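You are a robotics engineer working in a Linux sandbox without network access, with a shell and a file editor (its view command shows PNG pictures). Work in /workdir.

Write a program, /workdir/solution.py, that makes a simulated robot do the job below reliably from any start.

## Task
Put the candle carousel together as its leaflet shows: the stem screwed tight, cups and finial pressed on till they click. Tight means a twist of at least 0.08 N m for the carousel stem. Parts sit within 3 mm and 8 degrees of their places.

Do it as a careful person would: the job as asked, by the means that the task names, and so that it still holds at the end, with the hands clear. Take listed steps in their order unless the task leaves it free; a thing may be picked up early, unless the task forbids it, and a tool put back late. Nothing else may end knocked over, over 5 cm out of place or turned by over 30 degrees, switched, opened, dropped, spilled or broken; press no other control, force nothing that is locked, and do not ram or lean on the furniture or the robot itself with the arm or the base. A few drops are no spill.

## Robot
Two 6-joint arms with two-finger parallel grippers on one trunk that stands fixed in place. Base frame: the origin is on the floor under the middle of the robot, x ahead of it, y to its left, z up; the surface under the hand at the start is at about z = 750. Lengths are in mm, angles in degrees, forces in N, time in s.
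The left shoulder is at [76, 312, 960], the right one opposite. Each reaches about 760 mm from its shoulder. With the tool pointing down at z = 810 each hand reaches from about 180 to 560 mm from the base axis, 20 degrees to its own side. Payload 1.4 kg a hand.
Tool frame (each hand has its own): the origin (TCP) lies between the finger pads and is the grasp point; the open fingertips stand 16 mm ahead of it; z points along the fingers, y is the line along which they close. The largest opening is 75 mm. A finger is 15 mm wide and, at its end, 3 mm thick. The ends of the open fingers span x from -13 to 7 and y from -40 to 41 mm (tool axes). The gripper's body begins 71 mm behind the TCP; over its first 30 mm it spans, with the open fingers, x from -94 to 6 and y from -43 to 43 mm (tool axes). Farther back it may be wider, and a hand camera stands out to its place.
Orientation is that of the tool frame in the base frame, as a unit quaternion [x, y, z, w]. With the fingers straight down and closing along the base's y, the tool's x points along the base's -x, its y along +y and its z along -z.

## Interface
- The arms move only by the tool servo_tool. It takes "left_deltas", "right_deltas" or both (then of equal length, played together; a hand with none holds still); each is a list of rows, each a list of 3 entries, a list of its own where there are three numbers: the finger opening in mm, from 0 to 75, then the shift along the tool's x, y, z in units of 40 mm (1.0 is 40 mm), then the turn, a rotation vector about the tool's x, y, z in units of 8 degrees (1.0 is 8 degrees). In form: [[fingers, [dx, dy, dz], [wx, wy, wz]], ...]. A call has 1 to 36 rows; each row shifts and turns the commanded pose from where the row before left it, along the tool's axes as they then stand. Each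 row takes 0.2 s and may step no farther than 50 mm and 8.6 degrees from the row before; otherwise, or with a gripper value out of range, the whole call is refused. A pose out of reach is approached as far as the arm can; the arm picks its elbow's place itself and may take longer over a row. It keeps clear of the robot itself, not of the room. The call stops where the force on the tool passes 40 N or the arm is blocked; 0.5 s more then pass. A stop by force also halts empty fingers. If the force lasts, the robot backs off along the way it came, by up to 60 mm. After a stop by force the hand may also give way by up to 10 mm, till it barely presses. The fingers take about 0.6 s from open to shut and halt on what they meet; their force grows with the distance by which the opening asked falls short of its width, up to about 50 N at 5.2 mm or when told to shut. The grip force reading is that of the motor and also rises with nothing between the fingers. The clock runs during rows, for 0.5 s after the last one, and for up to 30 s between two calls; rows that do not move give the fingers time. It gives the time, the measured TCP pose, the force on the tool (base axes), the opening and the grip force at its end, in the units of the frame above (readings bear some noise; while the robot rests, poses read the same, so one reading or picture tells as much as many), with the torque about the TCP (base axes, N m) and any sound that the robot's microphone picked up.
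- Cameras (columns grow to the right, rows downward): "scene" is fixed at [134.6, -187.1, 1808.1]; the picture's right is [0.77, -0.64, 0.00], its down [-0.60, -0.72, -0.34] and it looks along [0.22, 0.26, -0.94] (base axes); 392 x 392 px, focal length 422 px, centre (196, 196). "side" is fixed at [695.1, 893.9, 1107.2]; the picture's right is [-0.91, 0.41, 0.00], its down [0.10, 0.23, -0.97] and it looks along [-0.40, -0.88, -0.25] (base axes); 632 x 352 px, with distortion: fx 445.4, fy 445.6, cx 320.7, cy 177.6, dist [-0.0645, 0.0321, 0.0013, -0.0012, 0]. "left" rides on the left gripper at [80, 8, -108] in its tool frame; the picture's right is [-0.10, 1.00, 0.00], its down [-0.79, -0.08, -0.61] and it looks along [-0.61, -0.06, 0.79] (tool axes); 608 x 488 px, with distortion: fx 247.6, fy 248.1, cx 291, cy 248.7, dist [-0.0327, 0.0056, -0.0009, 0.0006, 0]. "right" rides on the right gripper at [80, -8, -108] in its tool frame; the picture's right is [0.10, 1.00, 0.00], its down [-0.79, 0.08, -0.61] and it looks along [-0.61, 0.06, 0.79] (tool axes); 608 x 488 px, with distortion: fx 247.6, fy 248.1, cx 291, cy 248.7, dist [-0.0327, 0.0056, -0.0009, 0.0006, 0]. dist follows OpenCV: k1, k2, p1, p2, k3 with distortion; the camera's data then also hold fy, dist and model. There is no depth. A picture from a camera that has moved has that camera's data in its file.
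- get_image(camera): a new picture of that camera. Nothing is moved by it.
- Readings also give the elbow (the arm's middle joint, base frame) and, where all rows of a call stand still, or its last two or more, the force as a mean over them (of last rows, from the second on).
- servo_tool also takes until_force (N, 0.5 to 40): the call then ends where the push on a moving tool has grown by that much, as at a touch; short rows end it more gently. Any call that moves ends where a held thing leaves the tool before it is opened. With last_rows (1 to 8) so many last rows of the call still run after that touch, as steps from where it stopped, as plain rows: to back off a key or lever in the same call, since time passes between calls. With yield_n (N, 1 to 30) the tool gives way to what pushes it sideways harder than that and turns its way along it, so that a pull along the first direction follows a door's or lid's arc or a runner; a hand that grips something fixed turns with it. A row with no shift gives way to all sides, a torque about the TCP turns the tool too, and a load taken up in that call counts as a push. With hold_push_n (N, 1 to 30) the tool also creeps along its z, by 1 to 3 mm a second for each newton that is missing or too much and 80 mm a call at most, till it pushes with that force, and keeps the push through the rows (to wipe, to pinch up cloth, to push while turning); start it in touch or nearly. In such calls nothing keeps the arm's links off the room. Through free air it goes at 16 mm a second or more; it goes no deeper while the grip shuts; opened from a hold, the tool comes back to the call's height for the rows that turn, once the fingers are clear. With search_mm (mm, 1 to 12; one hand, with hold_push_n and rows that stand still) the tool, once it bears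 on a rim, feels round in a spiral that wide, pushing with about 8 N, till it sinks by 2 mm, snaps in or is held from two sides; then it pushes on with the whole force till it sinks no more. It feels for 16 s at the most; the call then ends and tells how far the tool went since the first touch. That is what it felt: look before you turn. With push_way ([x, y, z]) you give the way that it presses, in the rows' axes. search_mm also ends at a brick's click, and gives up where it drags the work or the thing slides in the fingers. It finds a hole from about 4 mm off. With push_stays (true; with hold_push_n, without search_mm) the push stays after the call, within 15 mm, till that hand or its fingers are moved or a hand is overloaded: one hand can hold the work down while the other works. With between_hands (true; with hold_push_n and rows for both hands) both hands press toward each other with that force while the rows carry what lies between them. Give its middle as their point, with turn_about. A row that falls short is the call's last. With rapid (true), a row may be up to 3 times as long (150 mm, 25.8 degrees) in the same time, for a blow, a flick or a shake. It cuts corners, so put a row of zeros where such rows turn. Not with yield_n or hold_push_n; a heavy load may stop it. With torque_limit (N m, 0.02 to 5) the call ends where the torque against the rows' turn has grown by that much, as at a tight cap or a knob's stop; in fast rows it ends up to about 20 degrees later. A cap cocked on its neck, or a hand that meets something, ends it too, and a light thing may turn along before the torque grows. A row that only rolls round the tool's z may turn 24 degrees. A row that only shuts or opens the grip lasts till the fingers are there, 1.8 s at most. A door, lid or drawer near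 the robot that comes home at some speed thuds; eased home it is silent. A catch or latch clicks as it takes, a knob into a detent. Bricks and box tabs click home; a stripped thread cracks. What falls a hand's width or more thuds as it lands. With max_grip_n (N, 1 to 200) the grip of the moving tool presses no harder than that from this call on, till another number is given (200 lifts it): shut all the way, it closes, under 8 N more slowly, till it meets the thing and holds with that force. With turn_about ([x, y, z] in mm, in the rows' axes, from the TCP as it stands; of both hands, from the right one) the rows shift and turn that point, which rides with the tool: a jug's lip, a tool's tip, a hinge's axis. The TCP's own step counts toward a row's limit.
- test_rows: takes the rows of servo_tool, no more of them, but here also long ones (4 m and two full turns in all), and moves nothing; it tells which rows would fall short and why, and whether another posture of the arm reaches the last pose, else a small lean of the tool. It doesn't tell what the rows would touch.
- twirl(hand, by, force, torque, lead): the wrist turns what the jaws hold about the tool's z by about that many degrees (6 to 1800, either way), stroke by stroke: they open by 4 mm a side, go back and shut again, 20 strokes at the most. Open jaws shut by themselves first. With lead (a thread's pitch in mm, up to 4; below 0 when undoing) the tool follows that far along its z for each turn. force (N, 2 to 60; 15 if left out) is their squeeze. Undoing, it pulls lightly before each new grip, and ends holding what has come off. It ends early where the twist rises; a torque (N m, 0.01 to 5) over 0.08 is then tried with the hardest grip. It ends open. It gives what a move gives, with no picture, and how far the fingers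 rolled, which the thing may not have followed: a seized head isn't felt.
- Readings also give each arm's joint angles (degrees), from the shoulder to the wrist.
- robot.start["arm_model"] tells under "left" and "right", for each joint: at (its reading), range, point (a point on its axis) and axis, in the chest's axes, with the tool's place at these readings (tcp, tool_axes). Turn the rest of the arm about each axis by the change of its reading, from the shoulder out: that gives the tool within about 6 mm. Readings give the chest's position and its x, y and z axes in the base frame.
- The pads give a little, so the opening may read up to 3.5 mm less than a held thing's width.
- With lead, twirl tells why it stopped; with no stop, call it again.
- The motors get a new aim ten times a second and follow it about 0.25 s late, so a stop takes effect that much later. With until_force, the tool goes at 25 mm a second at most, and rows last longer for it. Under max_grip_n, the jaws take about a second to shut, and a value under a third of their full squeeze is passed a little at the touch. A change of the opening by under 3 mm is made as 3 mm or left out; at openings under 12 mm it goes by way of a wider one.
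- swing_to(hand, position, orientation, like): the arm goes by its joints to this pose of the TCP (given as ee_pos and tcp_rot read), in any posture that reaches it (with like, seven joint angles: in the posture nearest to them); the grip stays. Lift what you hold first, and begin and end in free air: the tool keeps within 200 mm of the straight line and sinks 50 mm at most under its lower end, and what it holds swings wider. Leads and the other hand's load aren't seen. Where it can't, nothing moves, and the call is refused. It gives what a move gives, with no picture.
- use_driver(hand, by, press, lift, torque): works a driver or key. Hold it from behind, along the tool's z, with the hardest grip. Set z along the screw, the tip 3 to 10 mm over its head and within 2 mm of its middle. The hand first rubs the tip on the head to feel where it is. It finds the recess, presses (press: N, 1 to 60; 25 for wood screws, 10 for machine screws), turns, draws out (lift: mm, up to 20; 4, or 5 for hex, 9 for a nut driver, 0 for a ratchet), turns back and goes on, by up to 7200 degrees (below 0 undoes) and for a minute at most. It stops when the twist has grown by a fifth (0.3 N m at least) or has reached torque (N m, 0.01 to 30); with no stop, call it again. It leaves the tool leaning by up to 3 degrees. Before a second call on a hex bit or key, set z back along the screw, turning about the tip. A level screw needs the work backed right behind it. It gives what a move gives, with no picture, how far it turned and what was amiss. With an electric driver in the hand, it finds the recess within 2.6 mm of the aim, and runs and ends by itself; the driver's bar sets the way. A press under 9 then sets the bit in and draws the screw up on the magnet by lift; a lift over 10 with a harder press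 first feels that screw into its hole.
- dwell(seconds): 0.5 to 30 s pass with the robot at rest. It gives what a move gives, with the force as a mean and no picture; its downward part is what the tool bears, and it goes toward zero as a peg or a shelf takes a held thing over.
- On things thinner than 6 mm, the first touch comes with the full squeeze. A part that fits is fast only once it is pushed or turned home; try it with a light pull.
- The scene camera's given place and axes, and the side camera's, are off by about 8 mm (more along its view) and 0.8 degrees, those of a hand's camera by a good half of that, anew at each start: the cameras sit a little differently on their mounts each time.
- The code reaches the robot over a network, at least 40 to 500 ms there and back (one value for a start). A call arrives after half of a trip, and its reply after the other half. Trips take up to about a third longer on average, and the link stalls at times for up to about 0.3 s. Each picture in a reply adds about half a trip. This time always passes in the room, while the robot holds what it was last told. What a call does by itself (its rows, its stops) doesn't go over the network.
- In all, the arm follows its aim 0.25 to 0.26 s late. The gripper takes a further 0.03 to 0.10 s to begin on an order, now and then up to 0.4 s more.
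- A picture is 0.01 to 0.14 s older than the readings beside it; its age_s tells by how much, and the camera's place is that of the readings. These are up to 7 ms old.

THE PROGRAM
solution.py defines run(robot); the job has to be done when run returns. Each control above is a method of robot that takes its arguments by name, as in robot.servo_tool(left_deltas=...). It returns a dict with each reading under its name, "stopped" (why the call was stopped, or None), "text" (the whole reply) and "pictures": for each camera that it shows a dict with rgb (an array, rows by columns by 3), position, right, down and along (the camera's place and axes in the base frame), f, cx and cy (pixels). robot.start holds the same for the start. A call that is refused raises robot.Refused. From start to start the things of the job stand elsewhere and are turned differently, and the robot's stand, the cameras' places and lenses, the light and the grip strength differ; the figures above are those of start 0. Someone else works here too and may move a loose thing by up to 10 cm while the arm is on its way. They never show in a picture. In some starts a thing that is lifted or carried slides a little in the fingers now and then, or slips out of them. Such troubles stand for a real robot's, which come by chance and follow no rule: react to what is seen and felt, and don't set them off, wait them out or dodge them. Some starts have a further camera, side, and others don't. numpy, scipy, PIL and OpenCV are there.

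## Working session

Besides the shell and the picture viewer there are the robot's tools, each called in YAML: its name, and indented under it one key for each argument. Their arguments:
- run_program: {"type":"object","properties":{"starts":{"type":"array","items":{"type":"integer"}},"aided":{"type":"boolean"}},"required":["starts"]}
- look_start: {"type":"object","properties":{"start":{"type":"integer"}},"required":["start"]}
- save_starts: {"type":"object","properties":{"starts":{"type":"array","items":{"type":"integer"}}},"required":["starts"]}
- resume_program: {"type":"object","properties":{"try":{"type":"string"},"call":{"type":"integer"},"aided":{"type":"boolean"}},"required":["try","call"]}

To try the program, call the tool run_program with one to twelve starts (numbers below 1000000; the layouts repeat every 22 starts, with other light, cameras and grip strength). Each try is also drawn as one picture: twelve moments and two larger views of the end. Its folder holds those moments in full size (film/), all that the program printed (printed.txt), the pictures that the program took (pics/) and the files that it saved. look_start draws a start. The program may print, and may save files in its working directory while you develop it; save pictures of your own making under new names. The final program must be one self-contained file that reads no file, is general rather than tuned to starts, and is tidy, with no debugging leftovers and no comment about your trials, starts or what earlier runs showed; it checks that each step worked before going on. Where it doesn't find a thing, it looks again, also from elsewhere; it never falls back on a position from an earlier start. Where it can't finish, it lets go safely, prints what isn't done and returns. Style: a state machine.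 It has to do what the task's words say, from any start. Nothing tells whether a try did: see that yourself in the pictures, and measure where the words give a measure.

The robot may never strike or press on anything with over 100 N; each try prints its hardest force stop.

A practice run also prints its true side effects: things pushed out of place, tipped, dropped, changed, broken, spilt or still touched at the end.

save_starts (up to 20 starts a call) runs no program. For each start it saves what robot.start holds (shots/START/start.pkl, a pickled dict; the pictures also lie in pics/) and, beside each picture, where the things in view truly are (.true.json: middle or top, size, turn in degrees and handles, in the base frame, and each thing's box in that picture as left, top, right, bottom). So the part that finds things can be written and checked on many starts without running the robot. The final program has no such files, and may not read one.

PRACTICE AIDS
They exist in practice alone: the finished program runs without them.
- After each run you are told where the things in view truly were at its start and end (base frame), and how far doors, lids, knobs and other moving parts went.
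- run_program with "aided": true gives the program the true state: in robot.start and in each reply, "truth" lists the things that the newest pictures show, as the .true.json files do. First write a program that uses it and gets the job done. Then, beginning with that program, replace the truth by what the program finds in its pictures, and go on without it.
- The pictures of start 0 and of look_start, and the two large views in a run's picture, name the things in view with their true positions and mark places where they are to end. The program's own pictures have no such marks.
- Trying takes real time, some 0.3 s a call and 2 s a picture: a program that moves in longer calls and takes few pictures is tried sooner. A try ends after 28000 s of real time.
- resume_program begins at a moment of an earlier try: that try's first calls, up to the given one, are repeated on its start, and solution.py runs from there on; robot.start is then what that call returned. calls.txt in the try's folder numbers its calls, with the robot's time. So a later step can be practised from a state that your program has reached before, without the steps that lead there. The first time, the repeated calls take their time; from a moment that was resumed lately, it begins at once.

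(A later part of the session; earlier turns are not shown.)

```bash
cd /workdir; cat src/d_arm.py
```

```text
# ---------------------------------------------------------------- the arms

class Trouble(Exception):
    """A step did not go as planned."""


class Blocked(Trouble):
    """The arm has stayed far behind its command."""


class Astray(Trouble):
    """The plinth is not where it was."""


class Chain:
    """The six joints of an arm: a turret, three pitch joints, a wrist yaw and a roll."""

    def __init__(self, model, chest):
        real = [i for i, axis in enumerate(model['axis']) if length(axis) > 0.5]
        self.real = real
        self.rest, self.range = np.array(model['at'])[real], np.array(model['range'])[real]
        self.origins, self.axes = np.array(model['point'])[real] + chest, unit(np.array(model['axis'])[real])
        self.tool = pose(np.array(model['tcp']) + chest, turn(rotvec(np.array(model['tool_axes']).T)))
        square = self.rest + np.array([0, 0, 0, 0, 90 - self.rest[4], 0])
        self.tool, self.origins, self.axes = self.links(square)
        self.rest = square
        self.plane = np.c_[unit(np.cross(self.axes[1], Z)), Z]
        wrist = self.origins[5] + self.axes[5] * ((self.origins[4] - self.origins[5]) @ self.axes[5])
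        self.wrist = apply(inverse(self.tool), wrist)
        self.wrist_axes = np.c_[self.axes[1], self.axes[4], np.cross(self.axes[1], self.axes[4])]
        self.bones = np.diff(np.vstack([self.origins[:4], wrist]), axis=0) @ self.plane @ [1, 1j]

    def links(self, joints):
        """The tool's pose, and a point and the direction of each joint's axis."""
        moved, origins, axes = np.eye(4), [], []
        for origin, axis, angle in zip(self.origins, self.axes, joints - self.rest):
            origins.append(apply(moved, origin))
            axes.append(moved[:3, :3] @ axis)
            about = turn(axis * angle)
            moved = moved @ pose(origin - about @ origin, about)
        return moved @ self.tool, np.array(origins), np.array(axes)

    def forward(self, joints):
        return self.links(joints)[0]

    def refine(self, joints, tool):
        """The joint angles that agree best with rounded readings of both the joints and the tool."""
        at, origins, axes = self.links(joints)
        rates = np.c_[np.radians(np.cross(axes, at[:3, 3] - origins)), axes]
        return joints + np.linalg.solve(rates @ rates.T + np.eye(6), rates @ twist_between(at, tool))

    def load(self, joints):
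        """The lever of the hand's weight about each joint, in units of 100 mm."""
        tool, origins, axes = self.links(joints)
        return (np.cross(apply(tool, [-40, 0, -120]) - origins, -Z) * axes).sum(axis=1) / 100

    def solve(self, goals):
        """The joint angles for poses of the tool, elbow up; nan where one is too far."""
        axes = goals[..., :3, :3]
        wrist = axes @ self.wrist + goals[..., :3, 3] - self.origins[0]
        turret = np.arctan2(wrist[..., 1], wrist[..., 0]) - np.radians(bearing(self.plane[:, 0]))
        back = Rotation.from_rotvec(-turret[..., None] * Z).as_matrix()
        m = self.wrist_axes.T @ back @ axes @ self.tool[:3, :3].T @ self.wrist_axes
        pitch, yaw = np.arctan2(-m[..., 1, 2], m[..., 2, 2]), np.arcsin(np.clip(m[..., 0, 2], -1, 1))
        roll = np.arctan2(-m[..., 0, 1], m[..., 0, 0]) * np.sign(self.wrist_axes[:, 2] @ self.axes[5])
        shoulder, upper, fore, cuff = self.bones
        span = (back @ wrist[..., None])[..., 0] @ self.plane @ [1, 1j] - shoulder - cuff * np.exp(-1j * pitch)
        cosine = (abs(span) ** 2 + abs(upper) ** 2 - abs(fore) ** 2) / (2 * abs(span) * abs(upper))
        raised = span / abs(span) * abs(upper) * np.exp(1j * np.arccos(np.clip(cosine, -1, 1)))
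        lift, bend = np.angle(upper / raised), np.angle(fore / (span - raised))
        turns = np.stack([turret * self.axes[0, 2], lift, bend - lift, pitch - bend, yaw, roll], axis=-1)
        middle = self.range.mean(axis=1)
        joints = (self.rest + np.degrees(turns) - middle + 180) % 360 - 180 + middle
        return np.where(np.abs(cosine)[..., None] < 1, joints, np.nan)

    def margin(self, joints):
        """Degrees left before the nearest joint limit or the stretched elbow."""
        elbow = joints[..., 2] - self.rest[2] + np.degrees(np.angle(self.bones[1] / self.bones[2]))
        limits = np.minimum(joints - self.range[:, 0], self.range[:, 1] - joints).min(axis=-1)
        return np.nan_to_num(np.minimum(limits, (elbow - 14) / 2), nan=-99)

    def limb(self, joints):
        """Points along the middle of the arm, from the wrist to the shoulder."""
        origins = self.links(joints)[1]
        return np.vstack([np.linspace(origins[4], origins[3], 3), np.linspace(origins[3], origins[2], 8)[1:],
                          np.linspace(origins[2], origins[1], 6)[1:-1]])


class Errors:
    """How an arm's readings differ from the truth: joint offsets, sag and the camera's mount."""

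    MEAN = np.r_[np.zeros(6), 0, 0.12, 0, 0.3, 0.1, 0, np.zeros(6)]
    SPREAD = np.r_[1.0, 1.2, 1.2, 1.6, 1.6, 1.6, 0.01, 0.12, 0.15, 0.3, 0.2, 0.01, 4, 3, 4, 0.35, 0.35, 0.35]
    PLAY = np.array([0.19, 0, 0, 0, 0.09, 0.09])

    def __init__(self, chain, mount):
        self.chain, self.mount, self.values = chain, mount, self.MEAN.copy()

    def bend(self, joints, values):
        return values[:6] + values[6:12] * self.chain.load(joints)

    def tool(self, joints, values=None):
        return self.chain.forward(joints + self.bend(joints, self.values if values is None else values))

    def camera(self, joints, values=None):
        return self.tool(joints, values) @ nudged(self.mount, (self.values if values is None else values)[12:])

    def joints(self, tool):
        true = self.chain.solve(tool)
        return true if np.isnan(true).any() else true - self.bend(true - self.values[:6], self.values)


class Drag:
    """Learns how far each joint's command has to lead it, against friction and against weight."""

    MEAN = np.array([[0.4, 0, 0], [1.2, 0, -0.05], [1.1, 0, -0.1], [0.95, 0, -1.2], [0.75, 0, -0.8], [0.75, 0, 0]])
    SPREAD = np.array([[0.1, 0.05, 0], [0.3, 0.3, 0.1], [0.3, 0.3, 0.1], [0.25, 0.2, 0.6], [0.2, 0.1, 0.6], [0.2, 0.1, 0]])

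    def __init__(self, chain):
        self.chain, self.values = chain, self.MEAN.copy()
        self.covers = [np.diag(spread ** 2) for spread in self.SPREAD]

    def terms(self, joints, way):
        return np.c_[way * np.ones(6), np.ones(6), self.chain.load(joints)]

    def lead(self, joints, way):
        return (self.terms(joints, way) * self.values).sum(axis=1)

    def learn(self, joints, way, misses):
        misses, terms = np.clip(misses, -0.6, 0.6), self.terms(joints, way)
        for j in np.flatnonzero(np.abs(way) > 0.99):
            cover = self.covers[j] + np.diag((self.MEAN[j, 0] * np.array([0.04, 0.06, 0])) ** 2)
            gain = cover @ terms[j] / (terms[j] @ cover @ terms[j] + (0.2 * self.MEAN[j, 0]) ** 2)
            self.values[j] += gain * misses[j]
            self.covers[j] = cover - np.outer(gain, terms[j] @ cover)


def pose_of_camera(picture):
    axes = np.array([picture['right'], picture['down'], picture['along']]).T
    return pose(picture['position'], turn(rotvec(axes)))


class Arm:
    """Moves one hand in true coordinates, and makes up for the friction and give of its joints."""

    STIFFNESS = np.array([1.4, 1.4, 1.4, 0.175, 0.175, 0.175])

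    def __init__(self, robot, side):
        self.robot, self.side, self.partner = robot, side, None
        self.opening, self.weight, self.moves, self.clicked = 75.0, 0.0, 0, False
        self.chain = Chain(robot.start['arm_model'][side], np.array(robot.start['chest position']))
        self.sign = np.sign(self.chain.origins[0, 1])
        self.links = np.array(robot.start[side + '_joint angles'])[self.chain.real]
        self.read(robot.start)
        self.command, self.aimed, self.drag = self.measured, self.joints, Drag(self.chain)
        self.kick, self.lens, self.laden = np.full((6, 2), 1.5), robot.start['pictures'][side], None
        self.errors = Errors(self.chain, inverse(self.measured) @ pose_of_camera(robot.start['pictures'][side]))

    def read(self, reply, own=True):
        self.reply, self.width = reply, reply[self.side + '_width']
        measured = pose(reply[self.side + '_ee_pos'], Rotation.from_quat(reply[self.side + '_tcp_rot']).as_matrix())
        self.joints = self.chain.refine(np.array(reply[self.side + '_joint angles'])[self.chain.real], measured)
        self.measured = self.chain.forward(self.joints)
        self.links = np.clip(self.links, self.joints - Errors.PLAY, self.joints + Errors.PLAY)
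        self.clicked |= own and any(sound in str(reply.get('heard')) for sound in ('snap', 'click'))
        if own and 'commanded pose is now the measured' in reply['text']:
            self.command, self.aimed = self.measured, self.joints
        return reply

    @property
    def tool(self):
        return self.errors.tool(self.links)

    @property
    def camera(self):
        return self.errors.camera(self.links)

    @property
    def hand(self):
        return hand_at(self.side, round(self.width))

    @property
    def body(self):
        """The hand, with the part that it carries."""
        return self.laden or self.hand

    def raised(self, joints, height, folded=0):
        """The posture drawn in toward the shoulder by a share, then lifted by it to a height."""
        joints = joints + folded * np.r_[0, np.array([0, 100, 50]) - joints[1:4], 0, 0]
        while self.chain.forward(joints)[2, 3] < height and joints[1] > -60:
            joints = joints - np.eye(6)[1]
        return joints

    def over(self, tool, height):
        """The pose from which the shoulder alone lowers the tool by a height to the given one."""
        joints = self.errors.joints(tool)
        return self.errors.tool(joints + np.eye(6)[1] * height / self.rates(ORIGIN, joints)[1, 2])

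    def look(self):
        picture = self.robot.get_image(camera=self.side)['pictures'][self.side]
        view = View(picture, self.camera, [(arm.hand, arm.tool) for arm in (self, self.partner)])
        view.arm, view.links = self, self.links
        return view

    def regain(self):
        """Makes the present pose the commanded one: rows are relative, and their small errors add up."""
        here, joints, self.moves = self.measured, self.joints, 0
        try:
            self.read(self.robot.swing_to(hand=self.side, position=list(here[:3, 3]),
                                          orientation=list(Rotation.from_matrix(here[:3, :3]).as_quat())))
        except self.robot.Refused:
            return
        self.command, self.aimed = here, joints

    def aim(self, aims, pause=1, **options):
        """Leads the command through these joint angles, in rows that are short enough."""
        path = [self.aimed]
        for goal in np.clip(aims, self.chain.range[:, 0] + 0.7, self.chain.range[:, 1] - 0.7):
            start = path[-1]
            change = twist_between(self.chain.forward(start), self.chain.forward(goal))
            count = int(max(length(change[:3]) / 44, length(change[3:]) / 7.8) + 1)
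            path += [start + (goal - start) * (i + 1) / count for i in range(count)]
        path = path[1:] + path[-1:] * pause
        for first in range(0, len(path), 36):
            rows = []
            for joints in path[first:first + 36]:
                goal = self.chain.forward(joints)
                step = inverse(self.command) @ goal
                rows.append([self.opening, list(step[:3, 3] / 40), list(rotvec(step[:3, :3]) / 8)])
                self.command, self.aimed = goal, joints
            reply = self.read(self.robot.servo_tool(**{self.side + '_deltas': rows}, **options))
            self.partner.read(reply, own=False)
            self.moves += 1
            if 'out of reach' in reply['text']:
                self.regain()
                raise Trouble('the ' + self.side + ' arm fell short')
            if reply['stopped']:
                raise (Blocked if 'blocked' in reply['stopped'] else Trouble)(reply['stopped'])
        return self.reply

    def steer(self, waypoints, stride=30, free=True, **options):
        """Leads the joints through waypoints against their friction, and lets them rest at the end."""
        if np.isnan(waypoints).any():
            raise Trouble('out of reach')
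        if free and self.moves > 20 and np.abs(waypoints[-1] - self.links).max() > 10:
            self.regain()
        path, last = [], self.links
        for joints in waypoints:
            shift = length(self.chain.forward(joints)[:3, 3] - self.chain.forward(last)[:3, 3])
            count = int(max(shift / stride, np.abs(joints - last).max() / 5) + 1)
            path += [last + (joints - last) * (i + 1) / count for i in range(count)]
            last = joints
        aims, last, slack, way = [], self.links, self.joints - self.links, np.zeros(6)
        for joints in path:
            share = np.clip((joints - last) / 0.03, -1, 1)
            way, slack = way * (1 - np.abs(share)) + share, slack * (1 - np.abs(share)) + share * Errors.PLAY
            aims.append(joints + slack + self.lead(joints, way))
            last = joints
        reply = self.aim(aims + aims[-1:] * 3 + [last + slack + self.lead(last, 0)], **options)
        if free:
            self.drag.learn(self.joints, way, aims[-1] - self.joints - self.lead(self.joints, way))
        return reply

    def line(self, start, goal, step=20):
        """Joint angles along the straight way between two true poses."""
        change = twist_between(start, goal)
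        count = int(max(length(change[:3]) / step, length(change[3:]) / 5) + 1)
        return [self.errors.joints(nudged(start, change * (i + 1) / count)) for i in range(count)]

    def slide(self, goal, step=20, **options):
        return self.steer(self.line(self.tool, goal, step), **options)

    def rates(self, point, joints=None):
        """How far a point of the tool frame moves for one degree of each joint."""
        tool, origins, axes = self.chain.links(self.links if joints is None else joints)
        return np.radians(np.cross(axes, apply(tool, point) - origins))

    def strain(self, point, force, joints=None):
        """How far each joint's command has to lead for a point of the tool frame to exert force."""
        return np.degrees(self.rates(point, joints)) @ force / 1000 / self.STIFFNESS

    def lead(self, joints, way):
        return self.drag.lead(joints, way) + self.strain(np.zeros(3), Z * self.weight, joints)

    def relax(self, **options):
        """Lets each joint's command rest where the joint stands."""
        return self.aim([self.joints + self.lead(self.joints, 0)], pause=2, **options)

    def step(self, changes, **options):
        """Turns some joints by small angles, {joint: degrees}, and leaves the others as they are."""
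        return self.steer([self.links + [changes.get(j, 0) for j in range(6)]], stride=4, **options)

    def tap(self, changes):
        """Like step, but by a short pulse, which moves a sticking joint in finer steps."""
        before, rest = self.links, self.joints + self.lead(self.joints, 0)
        angles = np.array([changes.get(j, 0) for j in range(6)])
        way, sides = np.sign(angles), (np.arange(6), (angles > 0).astype(int))
        slack = np.abs(self.links + way * Errors.PLAY - self.joints)
        pulse = self.drag.values[:, 0] * self.kick[sides] + 2.5 * (np.abs(angles) + slack)
        most = 38 / np.maximum(np.linalg.norm(self.rates(ORIGIN), axis=1), 1)
        pulses = [pulse] if (np.abs(way) * pulse < most).all() else [np.minimum(0.7 * pulse, most)] * 2
        self.aim([rest + way * each for each in pulses] + [rest], pause=0)
        gain = np.abs(way) * np.clip(1.5 * way * (angles - self.links + before), -0.4, 0.25)
        self.kick[sides] = np.clip(self.kick[sides] + gain, 0.8, [2.4, 2.4, 2.4, 3.5, 3.5, 3.5])

    def trim(self, point, goal, tolerance=0.5, tries=14):
        """Turns the wrist till the shoulder alone would lower a point of the tool frame onto goal."""
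        errors = []
        while True:
            rates, miss = self.rates(point), goal - apply(self.tool, point)
            level = lambda v: (v - rates[1] * v[2] / rates[1, 2])[:2]
            wrist = np.array([level(rates[3]), level(rates[4])])
            errors.append(length(level(miss)))
            barred = len(errors) > 4 and errors[-1] > max(errors[-5] - 0.3, 2)
            if errors[-1] < tolerance or len(errors) > tries or barred:
                return errors[-1]
            need = np.linalg.solve(wrist @ wrist.T + 0.1 * np.eye(2), wrist @ level(miss))
            changes = {joint: angle for joint, angle, rate in zip((3, 4), need, wrist)
                       if abs(angle) * length(rate) > 0.6 * tolerance}
            (self.step if np.abs(need).max() > 0.7 else self.tap)(changes)

    def lower(self, point, by, **options):
        """Lowers a point of the tool frame by the shoulder alone."""
        return self.step({1: -by / self.rates(point)[1, 2]}, **options)

    def settle(self, point, goal, tolerance=1.0):
        """Brings a point of the tool frame down onto goal from a little above it."""
        self.trim(point, goal, tolerance)
        for _ in range(8):
            above = apply(self.tool, point)[2] - goal[2]
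            if above > 9:
                self.lower(point, above - 4)
            elif abs(above) > tolerance:
                self.tap({1: -np.clip(above, -3, 3) / self.rates(point)[1, 2]})
            elif self.trim(point, goal, tolerance, 0) > tolerance:
                self.trim(point, goal, tolerance, 4)
            else:
                break
        return length(apply(self.tool, point) - goal)

    def pressing(self, point, force):
        """The command under which a point of the tool frame exerts a force."""
        lead = self.strain(point, force)
        return lead + self.joints + self.lead(self.joints, np.clip(lead / self.drag.values[:, 0], -1, 1) * np.eye(6)[1])

    def push(self, point, down, rub=0.0, aside=ORIGIN, then=None):
        """Presses down while a sideways force of `rub` circles twice; the force is eased to `then` at the end."""
        full = self.pressing(point, aside - down * Z)
        circles = [full + self.strain(point, rub * min(angle / 480, 1) * heading(angle))
                   for angle in range(120, 840, 60) if rub]
        easing = [] if then is None else [full, *np.linspace(full, self.pressing(point, -then * Z), 5)]
        return self.aim([*np.linspace(self.aimed, full, 3)[1:], *circles, full, *easing], pause=2)

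    def grip(self, opening, **options):
        self.opening = float(opening)
        return self.relax(**options)
```

```bash
cd /workdir; cat src/f_scene.py src/fz_find.py
```

```text
# ---------------------------------------------------------------- the scene

class Hold:
    """One way to have a part between the fingers: its pose `held` in the tool frame, gripped at `point`.

    A crude hold only serves to bring the part to a free place on the table.
    """

    def __init__(self, held, point, opening, cost=0.0, crude=False):
        self.held, self.point, self.opening, self.cost, self.crude = held, point, opening, cost, crude

    def tools(self, at, spins=np.arange(0, 360, 10)):
        """The poses of the tool, all round the part's axis, that have this hold on it."""
        about = np.tile(np.eye(4), (len(spins), 1, 1))
        about[:, :3, :3] = Rotation.from_rotvec(np.outer(spins, Z), degrees=True).as_matrix()
        return at @ about @ inverse(self.held)


class Kind:
    """A kind of loose part. It is gripped on `band`, a span of heights, and can lie at the tilts `rests`.

    Its `middle` is the point of its axis that stands out most in a picture.
    """

    def __init__(self, shapes, middle, band, weight, squeeze, rests):
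        self.shape, self.band, self.weight, self.squeeze, self.rests = shapes[0], band, weight, squeeze, rests
        self.name, self.members = self.shape.name, [(shape, pose()) for shape in shapes]
        self.points = np.vstack([shape.points for shape in shapes])
        self.width = 2 * float(np.interp(np.mean(band), self.shape.profile[1:-1, 1], self.shape.profile[1:-1, 0]))
        self.reach = max(shape.radius for shape in shapes)
        self.girth = 0.65 * self.reach
        self.middle, self.opening = Z * middle, round(self.width) + 12

    def holds(self):
        """The holds that give the pads enough of the band and keep the fingers off the rest."""
        closed, holds = Hand('left', self.width), []
        wider = self.points[np.linalg.norm(self.points[:, :2], axis=1) > self.width / 2 + 1]
        line = np.outer(np.linspace(*self.band, 30), Z)
        heights = np.mean(self.band) + np.array([0, 0.25]) * min(np.ptp(self.band), 16)
        for lean, height, ahead in itertools.product(range(-150, 151, 10), heights, (2, 7, 10, 13)):
            axes, point = tool_axes(0, lean).T, np.array([-1.0, 0, ahead])
            hold = Hold(pose(point - axes[:, 2] * height, axes), point, self.opening)
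            pad = apply(hold.held, line) + Y * (self.width / 2 + 1.2)
            touch = np.ptp(self.band) * np.mean([closed.distance(pad + short * Z) < 0 for short in (0, 2, 4)])
            spare = closed.distance(apply(hold.held, wider)).min() if len(wider) else 9
            if touch > 4 and spare > 0.8 and apply(hold.held, self.points)[:, 2].min() > -48:
                hold.cost = 60 / touch + 12 * np.exp(-spare / 1.5) + 0.15 * ahead
                holds.append(hold)
        return holds

    @functools.cache
    def pinches(self, tipped):
        """The crude holds, from any side, on a part that is tipped by so many degrees."""
        pinches = []
        for skew, tilt, ahead in itertools.product(range(0, 360, 15), range(-20, 51, 10), (10, 13)):
            axes, point = tool_axes(skew, tilt).T @ turn(Y * tipped), np.array([-1.0, 0, ahead])
            held = pose(point - axes @ self.points.mean(axis=0), axes)
            x, y, _ = apply(held, self.points).T
            between = y[(x > -16) & (x < 8)]
            if np.ptp(between) < 66:
                held = shifted(held, -Y * (between.min() + between.max()) / 2)
                cost = 2.5 * (ahead - 9) + 6 * np.sin(np.radians(2 * skew)) ** 2
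                pinches.append(Hold(held, point, min(round(np.ptp(between)) + 12, 75), cost, True))
        return pinches

    def rest(self, tilt):
        return min(self.rests, key=lambda rest: abs(rest - tilt))

    def resting(self, middle, ground, tilt, direction):
        """Its pose with its middle over a point, tipped by tilt toward a bearing, on the ground."""
        axes = turn(Z * direction) @ turn(Y * tilt)
        foot = np.asarray(middle, float)[:2] - (axes @ self.middle)[:2]
        lowest = (self.shape.profile @ [-np.sin(np.radians(tilt)), np.cos(np.radians(tilt))]).min()
        return pose(np.r_[foot, ground - lowest], axes)

    def fit(self, views, at, others, shift=4.0, search=False):
        """Fits a part that rests near a pose."""
        lying, axes = at[2, 2] < 0.9, turn(Z * bearing(at[:3, 2]))
        turns = [0.01, 6 if len(self.rests) > 2 else 2, 12] if lying else [2, 2, 8] if self.reach > 30 else [0.3, 0.3, 0.01]
        return Fit(views, self.members, at, [shift, shift, 2, *turns], axes, others, search=search)


STEMS = Kind([STEM, NEEDLE], 103, (96, 111), 1.3, 200, (0, 90))
CUPS = Kind([CUP, SOCKET], 14, (12.5, 28), 0.5, 200, (0, 59, 111))
TREES = Kind([TREE], 26, (2, 24), 0.1, 30, (0, 90))
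CANDLES = Kind([CANDLE], 32, (32, 54), 0.1, 20, (0, 90))
WHEELS = Kind([WHEEL, BLADES], 10, (8.5, 20), 0.4, 30, (0,))
FINIALS = Kind([FINIAL], 13, (1, 15.3), 0.1, 200, (0, 90))


class Thing:
    """One part; the pose of a fitted part is relative to the plinth."""

    def __init__(self, kind, at, step=None):
        self.kind, self.pose, self.step, self.merit = kind, at, step, 0.0

    @property
    def middle(self):
        return apply(self.pose, self.kind.middle)

    @property
    def axis(self):
        return apply(self.pose, np.outer(np.linspace(0.3, 0.7, 5), self.kind.shape.height * Z))

    @property
    def tilt(self):
        return angle_between(self.pose[:3, 2], Z)

    @property
    def shapes(self):
        return [(shape, self.pose) for shape, _ in self.kind.members]

    @property
    def pinches(self):
        return self.kind.pinches(round(self.tilt, -1)) if self.tilt > 30 else []


class Scene:
    """What stands on the table: fixtures, loose parts, and the plinth with the parts fitted to it."""

    LIMB, ARM_GAP, GRAZE = 42, 22, 1.5
    TRUNK = [(Block((140, 450), 200), pose([45, 0, 880])), (Block((70, 70), 1200), pose([-50, 0, 2000])),
             (Block((60, 60), 200), pose([60, 300, 1010])), (Block((60, 60), 200), pose([60, -300, 1010]))]

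    def __init__(self, calibration):
        self.calibration, self.loose, self.fitted, self.sheet = calibration, [], [], None
        self.floor, self.slack = TABLE_Z, 0.0

    @property
    def plinth(self):
        return self.calibration.marks.get('plinth')

    @property
    def fixtures(self):
        """The boards, the rack of the candles and the leaflet, each with its pose."""
        if self.sheet is None:
            return []
        candles, trimmings = (self.calibration.marks[mark] for mark in BOARDS)
        return [(BOARD, candles), (BOARD, trimmings), (RACK, candles @ RACK_PLACE), (SHEET, self.sheet)]

    @property
    def assembly(self):
        """The shapes on the plinth, each with its pose on it."""
        taken = [thing.pose[:2, 3] for thing in self.fitted]
        bare = [(pin, at) for pin, at in BARE_PLINTH if all(length(at[:2, 3] - place) > 9 for place in taken)]
        return bare + [placed for thing in self.fitted for placed in thing.shapes]

    @property
    def features(self):
        """The shapes on the plinth that tell its pose; the wheel's blades turn freely."""
        return [(shape, at) for shape, at in self.assembly if shape is not BLADES]

    def shapes(self, without=None):
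        """All shapes with their poses in the base frame."""
        return ([(shape, self.plinth @ at) for shape, at in self.assembly if self.plinth is not None]
                + [placed for thing in self.loose if thing is not without for placed in thing.shapes])

    def screens(self, without=None):
        """All that may hide something."""
        return self.shapes(without) + self.fixtures + [(PLINTH, shifted(self.plinth, -Z))]

    def beside_plinth(self, points):
        return np.linalg.norm(points[..., :2] - self.plinth[:2, 3], axis=-1) - PLINTH.radius - 2

    def above_ground(self, points):
        gaps = [block.distance(apply(inverse(at), points)) for block, at in self.fixtures + self.TRUNK]
        if self.plinth is not None:
            gaps.append(np.maximum(self.beside_plinth(points), points[:, 2] - PLINTH_Z))
        return np.min(gaps + [points[:, 2] - self.floor], axis=0)

    def ground(self, places, margin=0):
        """The height of the table, or of what lies on it within a margin, at each place."""
        heights = np.where(self.beside_plinth(places) < margin, PLINTH_Z, TABLE_Z)
        for block, at in self.fixtures[:3]:
            aside = (np.abs(apply(inverse(at), places)) - block.high)[..., :2].max(axis=-1)
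            heights = np.maximum(heights, at[2, 3] * (aside < margin))
        return heights

    def propped(self, kind, place, tilt, direction):
        """The pose in which a lying part comes to rest on the edges under it, from a tilt on."""
        def laid(angle):
            at = kind.resting(place, 0, angle, direction)
            points = apply(at, kind.points)
            at = shifted(at, (self.ground(points) - points[:, 2]).max() * Z)
            return apply(at, kind.points).mean(axis=0)[2], angle, at

        best = laid(tilt)
        for way in (3, -3):
            while abs(best[1] - tilt) < 30 and laid(best[1] + way)[0] < best[0]:
                best = laid(best[1] + way)
        return best[2]

    def grounded(self, kind, at):
        """The pose, raised if it has the part a little sunk into what it rests on."""
        sunk = self.ground(apply(at, kind.middle)) - apply(at, kind.points)[:, 2].min()
        return shifted(at, sunk * Z) if 0 < sunk < 7 else at

    def has_room(self, thing):
        """Whether the thing keeps out of the other parts."""
        others = self.loose + [Thing(other.kind, self.plinth @ other.pose) for other in self.fitted]
        return all(cdist(thing.axis, other.axis).min() > (thing.kind.girth + other.kind.girth) for other in others)

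    def obstacles(self, without=None, arms=()):
        """Points to keep away from, each with a radius; arms are (arm, joints) pairs."""
        balls = [np.c_[apply(at, shape.points), np.full(len(shape.points), 0.5)] for shape, at in self.shapes(without)]
        for arm, joints in arms:
            hand, limb = apply(arm.errors.tool(joints), arm.body.points[::2]), arm.chain.limb(joints)
            balls += [np.c_[hand, np.full(len(hand), self.ARM_GAP)],
                      np.c_[limb, np.full(len(limb), self.LIMB + self.ARM_GAP)]]
        return np.vstack(balls + [np.zeros((1, 4))])

    def clearance(self, hand, tool, obstacles, limb=None):
        """How far the hand, and the limb behind it, are from the ground and from the obstacles."""
        local = apply(inverse(tool), obstacles[:, :3])
        near = (np.abs(local - [10, 0, -50]) < [150, 110, 190] + obstacles[:, 3:]).all(axis=1)
        gap = min(self.above_ground(apply(tool, hand.points) + self.GRAZE * Z).min(), 40)
        if near.any():
            gap = min(gap, (hand.distance(local[near]) - obstacles[near, 3]).min())
        high = obstacles[obstacles[:, 2] > 850]
        if limb is not None and len(high):
            gap = min(gap, (cdist(limb, high[:, :3]) - high[:, 3]).min() - self.LIMB)
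        return gap + self.slack


# ---------------------------------------------------------------- finding things

def grid(middle, half):
    """Places 4 mm apart on the floor plan, in rows and columns."""
    xs, ys = (np.arange(-reach, reach + 1, 4) + at for at, reach in zip(middle, half))
    return np.dstack([*np.meshgrid(xs, ys, indexing='ij'), np.zeros((len(xs), len(ys)))])


TABLE = grid((540, 0), (340, 500))


def votes(views, colour, places, shapes=()):
    """How much the views, above all the near ones, show a material at those places that no shape hides."""
    points, total, weights = places.reshape(-1, 3), 0, 0.03
    for view in views:
        weight = np.minimum(250 / np.linalg.norm(points - view.camera[:3, 3], axis=1), 1.3) ** 4
        weight = (weight * (view.shows(points) & view.reaches(points, shapes))).reshape(places.shape[:2])
        total += weight * sample(view.material(colour), view.project(points).reshape(*weight.shape, 2))
        weights += weight
    return total / weights


def find_patch(shares, block, yaws):
    """The score and the pose on the floor plan at which a block's footprint fits a map of the table best."""
    patch, best = grid((0, 0), [4 * int(block.size / 4 + 5)] * 2), (-np.inf, None)
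    for yaw in yaws:
        gap = block.distance(patch @ turn(Z * yaw) - 5 * Z)
        inside, around = gap < 0, (gap > 0) & (gap < 20)
        scores = cv2.filter2D(shares, -1, inside / inside.sum() - around / around.sum(), borderType=cv2.BORDER_REPLICATE)
        if scores.max() > best[0]:
            best = scores.max(), pose(TABLE.reshape(-1, 3)[scores.argmax()], turn(Z * yaw))
    return best


def find_boards(views):
    """The poses of the board with the candles and of the other one; None if one is not seen."""
    wood, boards = votes(views, 'wood', TABLE + BOARD_Z * Z), []
    for _ in BOARDS:
        score, at = find_patch(wood, BOARD, range(0, 180, 6))
        if score < 0.45:
            return None
        at = Fit(views, [(BOARD, pose())], shifted(at, BOARD_Z * Z), [5, 5, 0.3, 0.05, 0.05, 3], search=False).pose
        wood[BOARD.distance(apply(inverse(at), TABLE + BOARD_Z * Z)) < 8] = 0
        boards.append(at)
    candles = lambda at: votes(views, 'red', apply(at @ RACK_PLACE, grid((0, 0), RACK.high) + 20 * Z)).mean()
    return max(((first @ pose(axes=turn(Z * yaw)), second) for first, second in (boards, boards[::-1]) for yaw in (0, 180)),
               key=lambda pair: candles(pair[0]))


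def find_sheet(views):
    """The pose of the leaflet, known by the line along its foot."""
    at = find_patch(votes(views, 'paper', TABLE + TABLE_Z * Z), SHEET_FOOT, range(-45, 46, 3))[1]
    return at @ pose([-SHEET_FOOT.high[0], 0, TABLE_Z]) @ SHEET_PLACE


def find_carousel(view, scene):
    """A fit of the plinth with what is on it, wherever it stands; None if the view doesn't show it."""
    if not scene.fitted:
        fit = find_plinth(view)
        if fit and scene.plinth is not None and fit.pose[:3, 0] @ scene.plinth[:3, 0] < 0:
            fit.pose = fit.pose @ pose(axes=turn(Z * 180))
        return fit
    places = grid(scene.plinth[:2, 3], (140, 140)) + PLINTH_Z * Z
    shares = np.min([cv2.GaussianBlur(votes([view], 'brass', places + h * Z), (0, 0), 1.5) for h in (8, 60, 103)], axis=0)
    middle = places.reshape(-1, 3)[shares.argmax()]
    fit = max((Fit([view], scene.features, pose(middle, turn(Z * yaw)), [4, 4, 3, 0.5, 0.5, 4]) for yaw in range(0, 360, 12)),
              key=lambda fit: fit.merit)
    return fit if fit.match > 0.5 else None


class Finder:
    """Looks for loose parts in some views; the parts that the scene already has are left aside."""

    def __init__(self, scene, views, places=TABLE):
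        self.scene, self.views, self.places = scene, views, places

    def floor(self, kind, tilt, places, margin=0):
        """What a part would rest on; upright candles stand deep in their rack."""
        ground = self.scene.ground(places, margin)
        return np.where((ground > PLINTH_Z + 5) & (kind is CANDLES and not tilt), BOARD_Z, ground)

    def leads(self, kind, tilt, count):
        """The places with most of the kind's material where a part at this rest would have it."""
        height = kind.resting(ORIGIN, 0, tilt, 0)[2] @ np.r_[kind.middle if tilt else Z * np.mean(kind.band), 1]
        places = self.places + (self.floor(kind, tilt, self.places) + height)[..., None] * Z
        shares = cv2.GaussianBlur(votes(self.views, kind.shape.colour, places, self.scene.screens()), (0, 0), kind.reach / 9)
        peaks = np.flatnonzero((shares >= cv2.dilate(shares, np.ones((7, 7)))) & (shares > 0.06))
        peaks = places.reshape(-1, 3)[sorted(peaks, key=lambda i: -shares.flat[i])]
        gaps = cdist(peaks * [1, 1, 0.4], self.scene.obstacles()[:, :3] * [1, 1, 0.4]).min(axis=1)
        return peaks[gaps > 0.4 * kind.width][:count]

    def identify(self, kind, tilt, place):
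        """The best fit of a part at one of its rests near a place."""
        near = [(shape, at) for shape, at in self.scene.screens() if length(at[:3, 3] - place) < shape.size + 90]
        around = ring(place, 8, (0, 6))
        rating = lambda view: (view.shows(around) & view.reaches(around, near)).mean() ** 2 / length(view.camera[:3, 3] - place)
        best = max(map(rating, self.views))
        views = [view for view in sorted(self.views, key=rating)[-4:] if rating(view) >= 0.6 * best]
        turns = np.arange(0, 360, min(24, 700 / kind.shape.height)) if tilt else range(0, 45, 9) if kind is WHEELS else [0]
        starts = [kind.resting(place, ground, tilt, turned)
                  for ground in {float(self.floor(kind, tilt, place, margin)) for margin in (-9, 9)} for turned in turns]
        propped, guesses = [self.scene.propped(kind, place, tilt, turned) for turned in turns if tilt], []
        for at in starts + [at for at in propped if abs(angle_between(at[:3, 2], Z) - tilt) > 4]:
            scores, shifts = zip(*(match_colour([view], kind.members, at, near, np.diag([4.0, 4, 0])) for view in views))
            guesses.append((np.mean(scores) - 0.02 * length(np.std(shifts, axis=0)), shifted(at, np.mean(shifts, axis=0))))
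        things = [Thing(kind, kind.fit(views, at, near).pose) for _, at in sorted(guesses, key=lambda guess: -guess[0])[:2]]
        for thing in things:
            thing.merit = np.mean([kind.fit([view], thing.pose, near, 2.5, True).merit for view in views])
            thing.pose = self.scene.grounded(kind, thing.pose)
        return max(things, key=lambda thing: thing.merit)

    def find(self, kind, count, least=0.45):
        """Adds up to so many parts of a kind to the scene, the clearest first, and returns them."""
        things = [self.identify(kind, tilt, place) for tilt in kind.rests for place in self.leads(kind, tilt, count + 2)]
        found = []
        for thing in sorted(things, key=lambda thing: -thing.merit):
            if len(found) < count and thing.merit > least and self.scene.has_room(thing):
                found.append(thing)
                self.scene.loose.append(thing)
        return found
```

```bash
cd /workdir; cat src/g_plan.py src/e_calib.py; cat harness.py aid.py x11.py x12.py
```

```text
# ---------------------------------------------------------------- planning

Move = collections.namedtuple('Move', 'cost arm hold pick place')


class Site:
    """A pose at which a part is taken up or put down.

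    The hand comes from `rise` over it and turns through `sweep` there; `press` weighs a tilted push.
    """

    def __init__(self, at, rise=30, sweep=0, press=0, aimed=False):
        self.pose, self.rise, self.sweep, self.press, self.aimed = at, rise, sweep, press, aimed


def spun(at, centre, angle, rise=0):
    """Poses turned about the upright through centre, and raised."""
    about = turn(Z * angle)
    return pose(centre - about @ centre + Z * rise, about) @ at


def effort(arm, tools):
    """The cost of each pose of the tool for the joints; inf if it is out of reach."""
    joints = arm.chain.solve(tools) - arm.errors.values[:6]
    margin = arm.chain.margin(joints)
    cost = 12 * np.exp(-np.maximum(margin - 3, 0) / 4) + 3 * np.nan_to_num((joints[..., 4] - 90) / 55) ** 4
    return np.where((margin > 3) & (tools[..., 2, 2] < -0.3), cost, np.inf)


class Router:
    """Finds the arm, the hold and the postures that bring one part to its seat, in several moves if need be."""

    RELAY = 18

    def __init__(self, scene, arms, thing):
        self.scene, self.arms, self.thing, self.obstacles = scene, arms, thing, scene.obstacles(without=thing)
        self.stances, self.stance, self.stages, self.onward = map(
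            functools.cache, (self.stances, self.stance, self.stages, self.onward))

    def stances(self, arm, hold, site):
        """The tool's poses for this hold at a site, with their cost for the joints, cheapest first."""
        tools, centre = hold.tools(site.pose), site.pose[:3, 3]
        lowest = tools[:, 2, :3] @ hand_at(arm.side, hold.opening).points[::4].T + tools[:, 2, 3:]
        tools = tools[lowest.min(axis=1) > TABLE_Z - Scene.GRAZE - self.scene.slack]
        if not len(tools):
            return []
        cost = np.max([effort(arm, spun(tools, centre, -angle, rise))
                       for angle, rise in {(0, 0), (0, site.rise), (site.sweep / 2, 0), (site.sweep, 0)}], axis=0)
        cost += (tools[:, 2, 1] / 0.2) ** 2 + site.press * (1 - tools[:, 2, 2] ** 2)
        if site.aimed:
            eye = apply(inverse(hold.held), arm.errors.mount[:3, 3])
            cost += 5 * ramp(angle_between(eye, Z), 35, 15)
        return [(cost[i], tools[i]) for i in np.argsort(cost) if np.isfinite(cost[i])]

    def risk(self, arm, hand, tool, site):
        """The cost of the hand's nearness to things while it comes to a site and works there."""
        gap = np.inf
        for angle, rise in sorted({(0, 0), (0, site.rise / 2), (0, site.rise + 15), (site.sweep / 2, 0), (site.sweep, 0)}):
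            gap = min(gap, self.scene.clearance(hand, spun(tool, site.pose[:3, 3], -angle, rise), self.obstacles))
            if gap < 0.5:
                return np.inf
        gap = min(gap, self.scene.clearance(hand, tool, self.obstacles, arm.chain.limb(arm.chain.solve(tool))))
        sight = np.linspace(apply(tool, arm.errors.mount[:3, 3]), site.pose[:3, 3] + site.rise / 2 * Z, 12)[:-3]
        blind = cdist(sight, self.obstacles[:, :3]).min() < 10
        return 25 * np.exp(-gap / 3) + 3 * np.exp(-gap / 10) + 6 * blind if gap >= 0.5 else np.inf

    def stance(self, arm, hold, site):
        """The cheapest stance, all told, as (cost, tool)."""
        hand, best = hand_at(arm.side, hold.opening), (np.inf, None)
        for cost, tool in self.stances(arm, hold, site):
            if cost >= best[0]:
                break
            cost += self.risk(arm, hand, tool, site)
            if cost < best[0]:
                best = cost, tool
        return best

    def move(self, source, goal, holds, bound=90):
        """The cheapest way for one hand to take the part at one site and put it down at another, or None."""
        options, best = [], None
        for arm, hold in itertools.product(self.arms, holds):
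            picks = self.stances(arm, hold, source)
            places = picks and self.stances(arm, hold, goal)
            if places:
                options.append((hold.cost + picks[0][0] + places[0][0], places[0][0], arm, hold))
        for least, placing, arm, hold in sorted(options, key=lambda option: option[0]):
            if least >= bound:
                break
            taking, pick = self.stance(arm, hold, source)
            if hold.cost + taking + placing < bound:
                placing, place = self.stance(arm, hold, goal)
                if hold.cost + taking + placing < bound:
                    bound = hold.cost + taking + placing
                    best = Move(bound, arm, hold, pick, place)
        return best

    def stages(self, tilt, rise=0):
        """Free places on the table, between the arms, where the part can be put down at one of its rests."""
        spots = [spot for spot in box((320, 290, 350), (60, -60, 150, -150), [TABLE_Z])
                 if self.scene.above_ground(ring(spot, 45, [1])).min() > 0.9
                 and cdist([spot[:2]], self.obstacles[:, :2]).min() > 60]
        poses = [self.thing.kind.resting(spot, TABLE_Z + rise, tilt, direction)
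                 for spot in spots[:2 if tilt else 4] for direction in (range(0, 360, 45) if tilt else [0])]
        return [Site(at, 20) for at in poses if self.scene.ground(at[:3, 3], 20) == TABLE_Z]

    def onward(self, stage, goal):
        """The cost of going on from a place on the table, by way of standing upright if that is better."""
        holds = self.thing.kind.holds
        direct = self.move(stage, goal, holds)
        cost = direct.cost if direct else np.inf
        for upright in self.stages(0)[:2] * int(stage.pose[2, 2] < 0.99):
            rest = self.RELAY + self.onward(upright, goal)
            move = cost - rest > 8 and self.move(stage, upright, holds, min(cost - rest, 90))
            cost = move.cost + rest if move else cost
        return cost

    def route(self, goal, bound):
        """The first move toward the goal, where it ends, and the cost of all; None if there is no way."""
        kind, source, best = self.thing.kind, Site(self.thing.pose), None
        move = self.move(source, goal, kind.holds, min(bound, 90))
        if move:
            best, bound = (move, goal, move.cost), move.cost
        ways = [(kind.holds, tilt, self.RELAY * (1.5 if tilt else 1)) for tilt in kind.rests]
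        ways += [(self.thing.pinches, tilt, self.RELAY * 2) for tilt in kind.rests[1:]]
        for holds, tilt, toll in ways:
            for stage in self.stages(tilt):
                first = bound - toll > 20 and self.move(source, stage, holds, min(bound - toll - 10, 90))
                cost = toll + first.cost + min(self.onward(stage, goal), 120) if first else np.inf
                if cost < bound:
                    best, bound = (first, stage, cost), cost
        return best


class Planner:
    """Finds places to look from, and ways for the arms that touch nothing."""

    def __init__(self, scene):
        self.scene = scene

    def vantage(self, arm, points, taste, partner_postures=(), without=None):
        """The way to a pose from which the arm's camera sees the points; taste rates lines of sight."""
        target, mount = points.mean(axis=0), arm.errors.mount
        yaws = bearing(target - arm.chain.origins[0]) + np.arange(-90, 91, 15)
        axes = np.array([tool_axes(yaw, tilt) for yaw in yaws for tilt in range(-20, 71, 10)])
        spots = box((0, 35, 70), (-110, -55, 0, 55, 110), range(60, 261, 40))
        tools = np.tile(np.eye(4), (len(axes), len(spots), 1, 1))
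        tools[..., :3, :3], tools[..., :3, 3] = axes[:, None], target - np.einsum('aij,sj->asi', axes, spots)
        tools = tools.reshape(-1, 4, 4)
        cameras = tools @ mount
        sights = target - cameras[:, :3, 3]
        aside = 1 - (unit(sights) * cameras[:, :3, 2]).sum(axis=1)
        cost = effort(arm, tools) / 3 + np.linalg.norm(sights, axis=1) / 40 + 6 * aside + taste(unit(sights))
        cost[self.scene.above_ground(tools[:, :3, 3]) < 50] = np.inf
        partner, hand = arm.partner, hand_at(arm.side, 75)
        obstacles = self.scene.obstacles(arms=[(partner, joints) for joints in partner_postures or [partner.links]])
        screens = [(partner.body, partner.errors.tool(joints)) for joints in partner_postures[:1] or [partner.links]]
        shapes, queue, tried = self.scene.shapes(without), [(cost[i], False, i) for i in np.argsort(cost)[:3000]], []
        while queue and np.isfinite(queue[0][0]) and len(tried) < 8:
            total, rated, i = heapq.heappop(queue)
            if not rated:
                if self.scene.clearance(hand, tools[i], obstacles, arm.chain.limb(arm.chain.solve(tools[i]))) > 18:
                    view = Sight(arm.lens, cameras[i], [(hand, tools[i])] + screens)
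                    hidden = 1 - (view.shows(points, 6) & view.reaches(points, shapes)).mean()
                    heapq.heappush(queue, (total + 12 * hidden, True, i))
            elif all(length(tools[i, :3, 3] - place) > 50 for place in tried):
                way = self.way(arm, tools[i], -4)
                if way is not None:
                    return way
                tried.append(tools[i, :3, 3])
        return None

    def way(self, arm, goal, least=-12):
        """Joint waypoints to a pose of the tool, over everything that stands between; None if there is none."""
        start, end = arm.links, arm.errors.joints(goal)
        if arm.chain.margin(end) < 1:
            return None
        obstacles = self.scene.obstacles(arms=[(arm.partner, arm.partner.links)])
        ways = [[end]]
        for folded, height in itertools.product((0, 0.5, 1), range(830, 1080, 35)):
            ways.append([arm.raised(start, height), arm.raised(start, height, folded),
                         arm.raised(end, height, folded), arm.raised(end, height), end])
        best = least, None
        for waypoints in ways:
            spare = self.spare(arm, [start] + waypoints, obstacles, best[0])
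            if spare >= 0:
                return waypoints
            if spare > best[0]:
                best = spare, waypoints
        return best[1]

    def spare(self, arm, waypoints, obstacles, bound):
        """By how much a way keeps more than the wanted distance, which is least near its ends."""
        path = np.vstack([np.linspace(p, q, int(np.abs(q - p).max() / 2.5) + 2)[1:]
                          for p, q in zip(waypoints[:-1], waypoints[1:])])
        gap = lambda joints, tool: self.scene.clearance(arm.body, tool, obstacles, arm.chain.limb(joints))
        ends = [(tool[:3, 3], gap(joints, tool)) for joints in (waypoints[0], waypoints[-1])
                for tool in [arm.errors.tool(joints)]]
        spare = np.inf
        for joints in path[np.argsort(np.arange(len(path)) % 4, kind='stable')]:
            tool = arm.errors.tool(joints)
            wanted = min(22, *(own - 2 + 0.1 * length(tool[:3, 3] - place) for place, own in ends))
            spare = min(spare, gap(joints, tool) - wanted)
            if spare <= bound:
                break
        return spare


# ---------------------------------------------------------------- calibration

class Calibration:
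    """A Kalman filter over both arms' errors and the poses of three landmarks: the plinth and the boards."""

    NOISE = np.array([0.3, 0.3, 0.3, 0.15, 0.15, 0.1])
    SLOTS = {'left': slice(0, 18), 'right': slice(18, 36), 'plinth': slice(36, 42),
             'candle board': slice(42, 48), 'trimmings board': slice(48, 54)}

    def __init__(self, arms):
        self.arms, self.marks = arms, {}
        self.cover = np.diag(np.r_[Errors.SPREAD, Errors.SPREAD, np.tile([0, 0, 0.4, 0.05, 0.05, 0], 3)] ** 2)

    def loosen(self, mark, shift, yaw):
        entries = self.SLOTS[mark].start + np.array([0, 1, 5])
        self.cover[entries, entries] += np.array([shift, shift, yaw], float) ** 2

    def place(self, mark, at, height):
        """Starts afresh with a landmark near a pose."""
        self.marks[mark] = pose(np.r_[at[:2, 3], height], turn(Z * bearing(at[:3, 0])))
        self.loosen(mark, 50, 20)

    def see_fingers(self, arm, views):
        """Learns the camera's mount from the open fingers in some of its pictures."""
        mount = nudged(arm.errors.mount, arm.errors.values[12:])
        fit = Fit([View(view.picture, mount) for view in views], [(Fingers(75), pose())], pose(),
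                  [8, 8, 8, 0.6, 0.6, 0.6], reaches=(16, 12, 8, 5, 3, 2, 2), search=False)
        if fit.match > 0.6:
            seen = inverse(mount) @ fit.pose
            self.update(arm, 'plinth', fit.seen / len(views), 1.5 * self.NOISE,
                        lambda values, _: twist_between(pose(), nudged(arm.errors.mount, values[12:]) @ seen))

    def see(self, view, mark, fit):
        """Learns from the fit of a landmark in a view."""
        arm, seen = view.arm, inverse(view.camera) @ fit.pose
        self.cover[self.SLOTS[arm.side], self.SLOTS[arm.side]][:6, :6] += 0.03 ** 2 * np.eye(6)
        self.update(arm, mark, fit.seen, self.NOISE * (1 if mark == 'plinth' else 2.5),
                    lambda values, at: twist_between(at, arm.errors.camera(view.links, values) @ seen))
        view.camera = arm.errors.camera(view.links)

    def update(self, arm, mark, information, noise, mismatch):
        own, other, steps = self.SLOTS[arm.side], self.SLOTS[mark], np.eye(len(self.cover))
        noise = np.linalg.inv(information / 4 + 1e-4 * np.eye(6)) + np.diag(noise ** 2)
        miss = lambda d: mismatch(arm.errors.values + d[own], nudged(self.marks.get(mark, pose()), d[other]))
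        change, rates = np.zeros(len(steps)), np.zeros((6, len(steps)))
        for _ in range(3):
            now = miss(change)
            for i in np.r_[own, other]:
                rates[:, i] = (miss(change + 0.01 * steps[i]) - now) / 0.01
            gain = self.cover @ rates.T @ np.linalg.inv(rates @ self.cover @ rates.T + noise)
            change = gain @ (rates @ change - now)
        keep = steps - gain @ rates
        self.cover = keep @ self.cover @ keep.T + gain @ noise @ gain.T
        for each in self.arms:
            each.errors.values = each.errors.values + change[self.SLOTS[each.side]]
        self.marks = {name: nudged(at, change[self.SLOTS[name]]) for name, at in self.marks.items()}


import pickle,traceback,sys,time
np.set_printoptions(precision=2,suppress=True,linewidth=220)
LOG=[]
class Spy:
    def __init__(s,robot): s.r=robot; s.start=robot.start; s.Refused=robot.Refused; s.n=0; s.k=0; s.truth=robot.start.get('truth')
    def __getattr__(s,name):
        f=getattr(s.r,name)
        def call(**kw):
            r=f(**kw); s.n+=1
            if r.get('truth'): s.truth=r['truth']
            CALLS.append((s.n,name,kw,{k:v for k,v in r.items() if k!='pictures'}))
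            if name=='get_image': r['pictures'][kw['camera']]['k']=s.k; s.k+=1
            return r
        return call
CALLS=[]
def head(r): return ' | '.join(l for l in r['text'].split('\n') if not l.startswith(('left joints','right joints','left_','right_','chest','t:')))
def run(robot):
    out=sys.stdout; sys.stdout=open('out.txt','w',buffering=1)
    try: experiment(Spy(robot))
    except Exception: traceback.print_exc(file=sys.stdout); print('CRASH',file=out)
    finally:
        pickle.dump(LOG,open('log.pkl','wb')); pickle.dump((None,CALLS),open('calls.pkl','wb')); sys.stdout=out
KIND={'carousel candle':CANDLES,'carousel stem':STEMS,'candle cup':CUPS,'wooden fir tree':TREES,'vane wheel':WHEELS,'finial':FINIALS}
def desc(m):
    if m is None: return 'NONE'
    f=lambda T:'%d/%d'%(bearing(T[:3,2]) if abs(T[2,2])<.999 else 0,angle_between(T[:3,2],-Z))
    return '%s c%.0f l%d a%d %s>%s'%(m.arm.side[0],m.cost,angle_between(m.hold.held[:3,2],-Z)*np.sign(m.hold.held[0,2]),m.hold.point[2],f(m.pick),f(m.place))
def vlog(views): return [({k:w for k,w in v.picture.items() if k!='rgb'},v.camera,[(h.side,h.width,m) for h,m in v.hands]) for v in views]
def note(job,*a,views=None,part=None,survey=None):
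    r=job.robot; tr=''
    if survey is not None: LOG.append(dict(views=vlog(survey),plinth=job.scene.plinth,truth=r.start.get('truth'),marks=dict(job.calibration.marks),sheet=job.scene.sheet,loose=[(t.kind.name,t.pose) for t in job.scene.loose]))
    if views is not None:
        K=[k for k in KIND.values() if k.name==a[1]][0] if a[0]=='check' else job.thing.kind
        LOG.append((r.n,a[0],vlog(views),K.name,part,job.scene.plinth,[(t.kind.name,t.pose) for t in job.scene.fitted]))
        T=[t for t in r.truth or [] if KIND.get(t['name']) is K]; P=[t for t in r.truth or [] if 'plinth' in t['name']]
        if T:
            t=min(T,key=lambda t:length(t['centre']-apply(part,K.middle))); tr='T %s %d %d'%([int(c) for c in t['centre']],t['yaw'],t['tilt'])
        if P: tr+=' P %s %d'%([int(c) for c in P[0]['centre'][:2]],P[0]['yaw'])
    print(r.n,*a,tr)
class Saver(pickle.Pickler):
    def persistent_id(s,o):
        if isinstance(o,Spy): return 'robot'
        if isinstance(o,type) and o.__module__==Job.__module__: return ('class',o.__name__)
        if isinstance(o,Kind): return o.name
        if isinstance(o,Step): return LEAFLET.index(o)
        if isinstance(o,np.ndarray) and o.size>100000: return 'big'
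        if isinstance(o,Hand): return ('hand',o.side,o.width)
def mark(job,state):
    import io
    if state in ('choose','carry','search','recover','watch','review','press'):
        f=io.BytesIO(); Saver(f).dump({**job.__dict__,'views':[]}); LOG.append(dict(n=job.robot.n,state=state,job=f.getvalue()))
    if state not in ('turn','regrip','enter','aim'): print(job.robot.n,'>',state,'cpu %d'%time.process_time())
    if STOP(job,state): raise SystemExit
def revive(blob,robot):
    import io
    class L(pickle.Unpickler):
        def persistent_load(s,p):
            if p=='robot': return robot
            if p=='big': return np.zeros((488,608,3),np.uint8)
            if isinstance(p,int): return LEAFLET[p]
            if isinstance(p,tuple): return globals()[p[1]] if p[0]=='class' else Hand(p[1],p[2])
            return [k for k in KIND.values() if k.name==p][0]
    job=Job.__new__(Job); job.__dict__=L(io.BytesIO(blob)).load()
    if job.arm.laden is not None: job.arm.laden=Hand(job.arm.side,job.arm.width,apply(job.held,job.thing.kind.points))
    return job
def experiment(robot):
    try: Job(robot).run()
    except SystemExit: pass
    print('end cpu',time.process_time())
STOP=lambda job,state:False
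STOP=lambda job,state:job.robot.n>1300 or job.tries['search']>14 or job.tries['recover']>8
STOP=lambda job,state:job.robot.n>1700 or job.tries['survey']>1 or job.tries['recover']>20
class Dropper(Job):
    dropped=None; pending=False
    def carry(self):
        if self.dropped is None: self.dropped=set()
        rng=np.random.default_rng(int(abs(self.robot.start['left_ee_pos'][0])*10)+self.robot.n)
        count=sum(t.kind is self.step.kind for t in self.scene.fitted)
        key=self.step.kind.name+str(count//2)
        if self.step.kind is CUPS and count==1 and 'moved' not in self.dropped and self.site.aimed:
            self.dropped.add('moved'); M=self.calibration.marks; M['plinth']=nudged(M['plinth'],np.r_[35*heading(rng.uniform(0,360)),0,0,12]); note(self,'DROP plinth shifted')
        if key not in self.dropped and not self.move.hold.crude:
            self.dropped.add(key); self.pending=rng.uniform(0.05,0.45) if self.step.kind is not STEMS else 1e-3
        return Job.carry(self)
    def travel(self,arm,goal):
        if self.pending and arm is self.arm:
            f,self.pending=self.pending,False
            way=np.array([arm.links]+self.planner.way(arm,goal)); s=np.r_[0,np.cumsum(np.abs(np.diff(way,axis=0)).max(axis=1)+1e-6)]
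            stop=np.array([np.interp(f*s[-1],s,way[:,j]) for j in range(6)])
            arm.steer(list(way[1:][s[1:]<f*s[-1]])+[stop])
            arm.grip(self.move.hold.opening); arm.grip(0)
            note(self,'DROP',self.step.kind.name,apply(arm.tool,self.held[:3,3]).round(),arm.width)
            raise Trouble('test drop')
        return Job.travel(self,arm,goal)
def experiment(robot):
    try: Dropper(robot).run()
    except SystemExit: pass
    print('end cpu',time.process_time())
```

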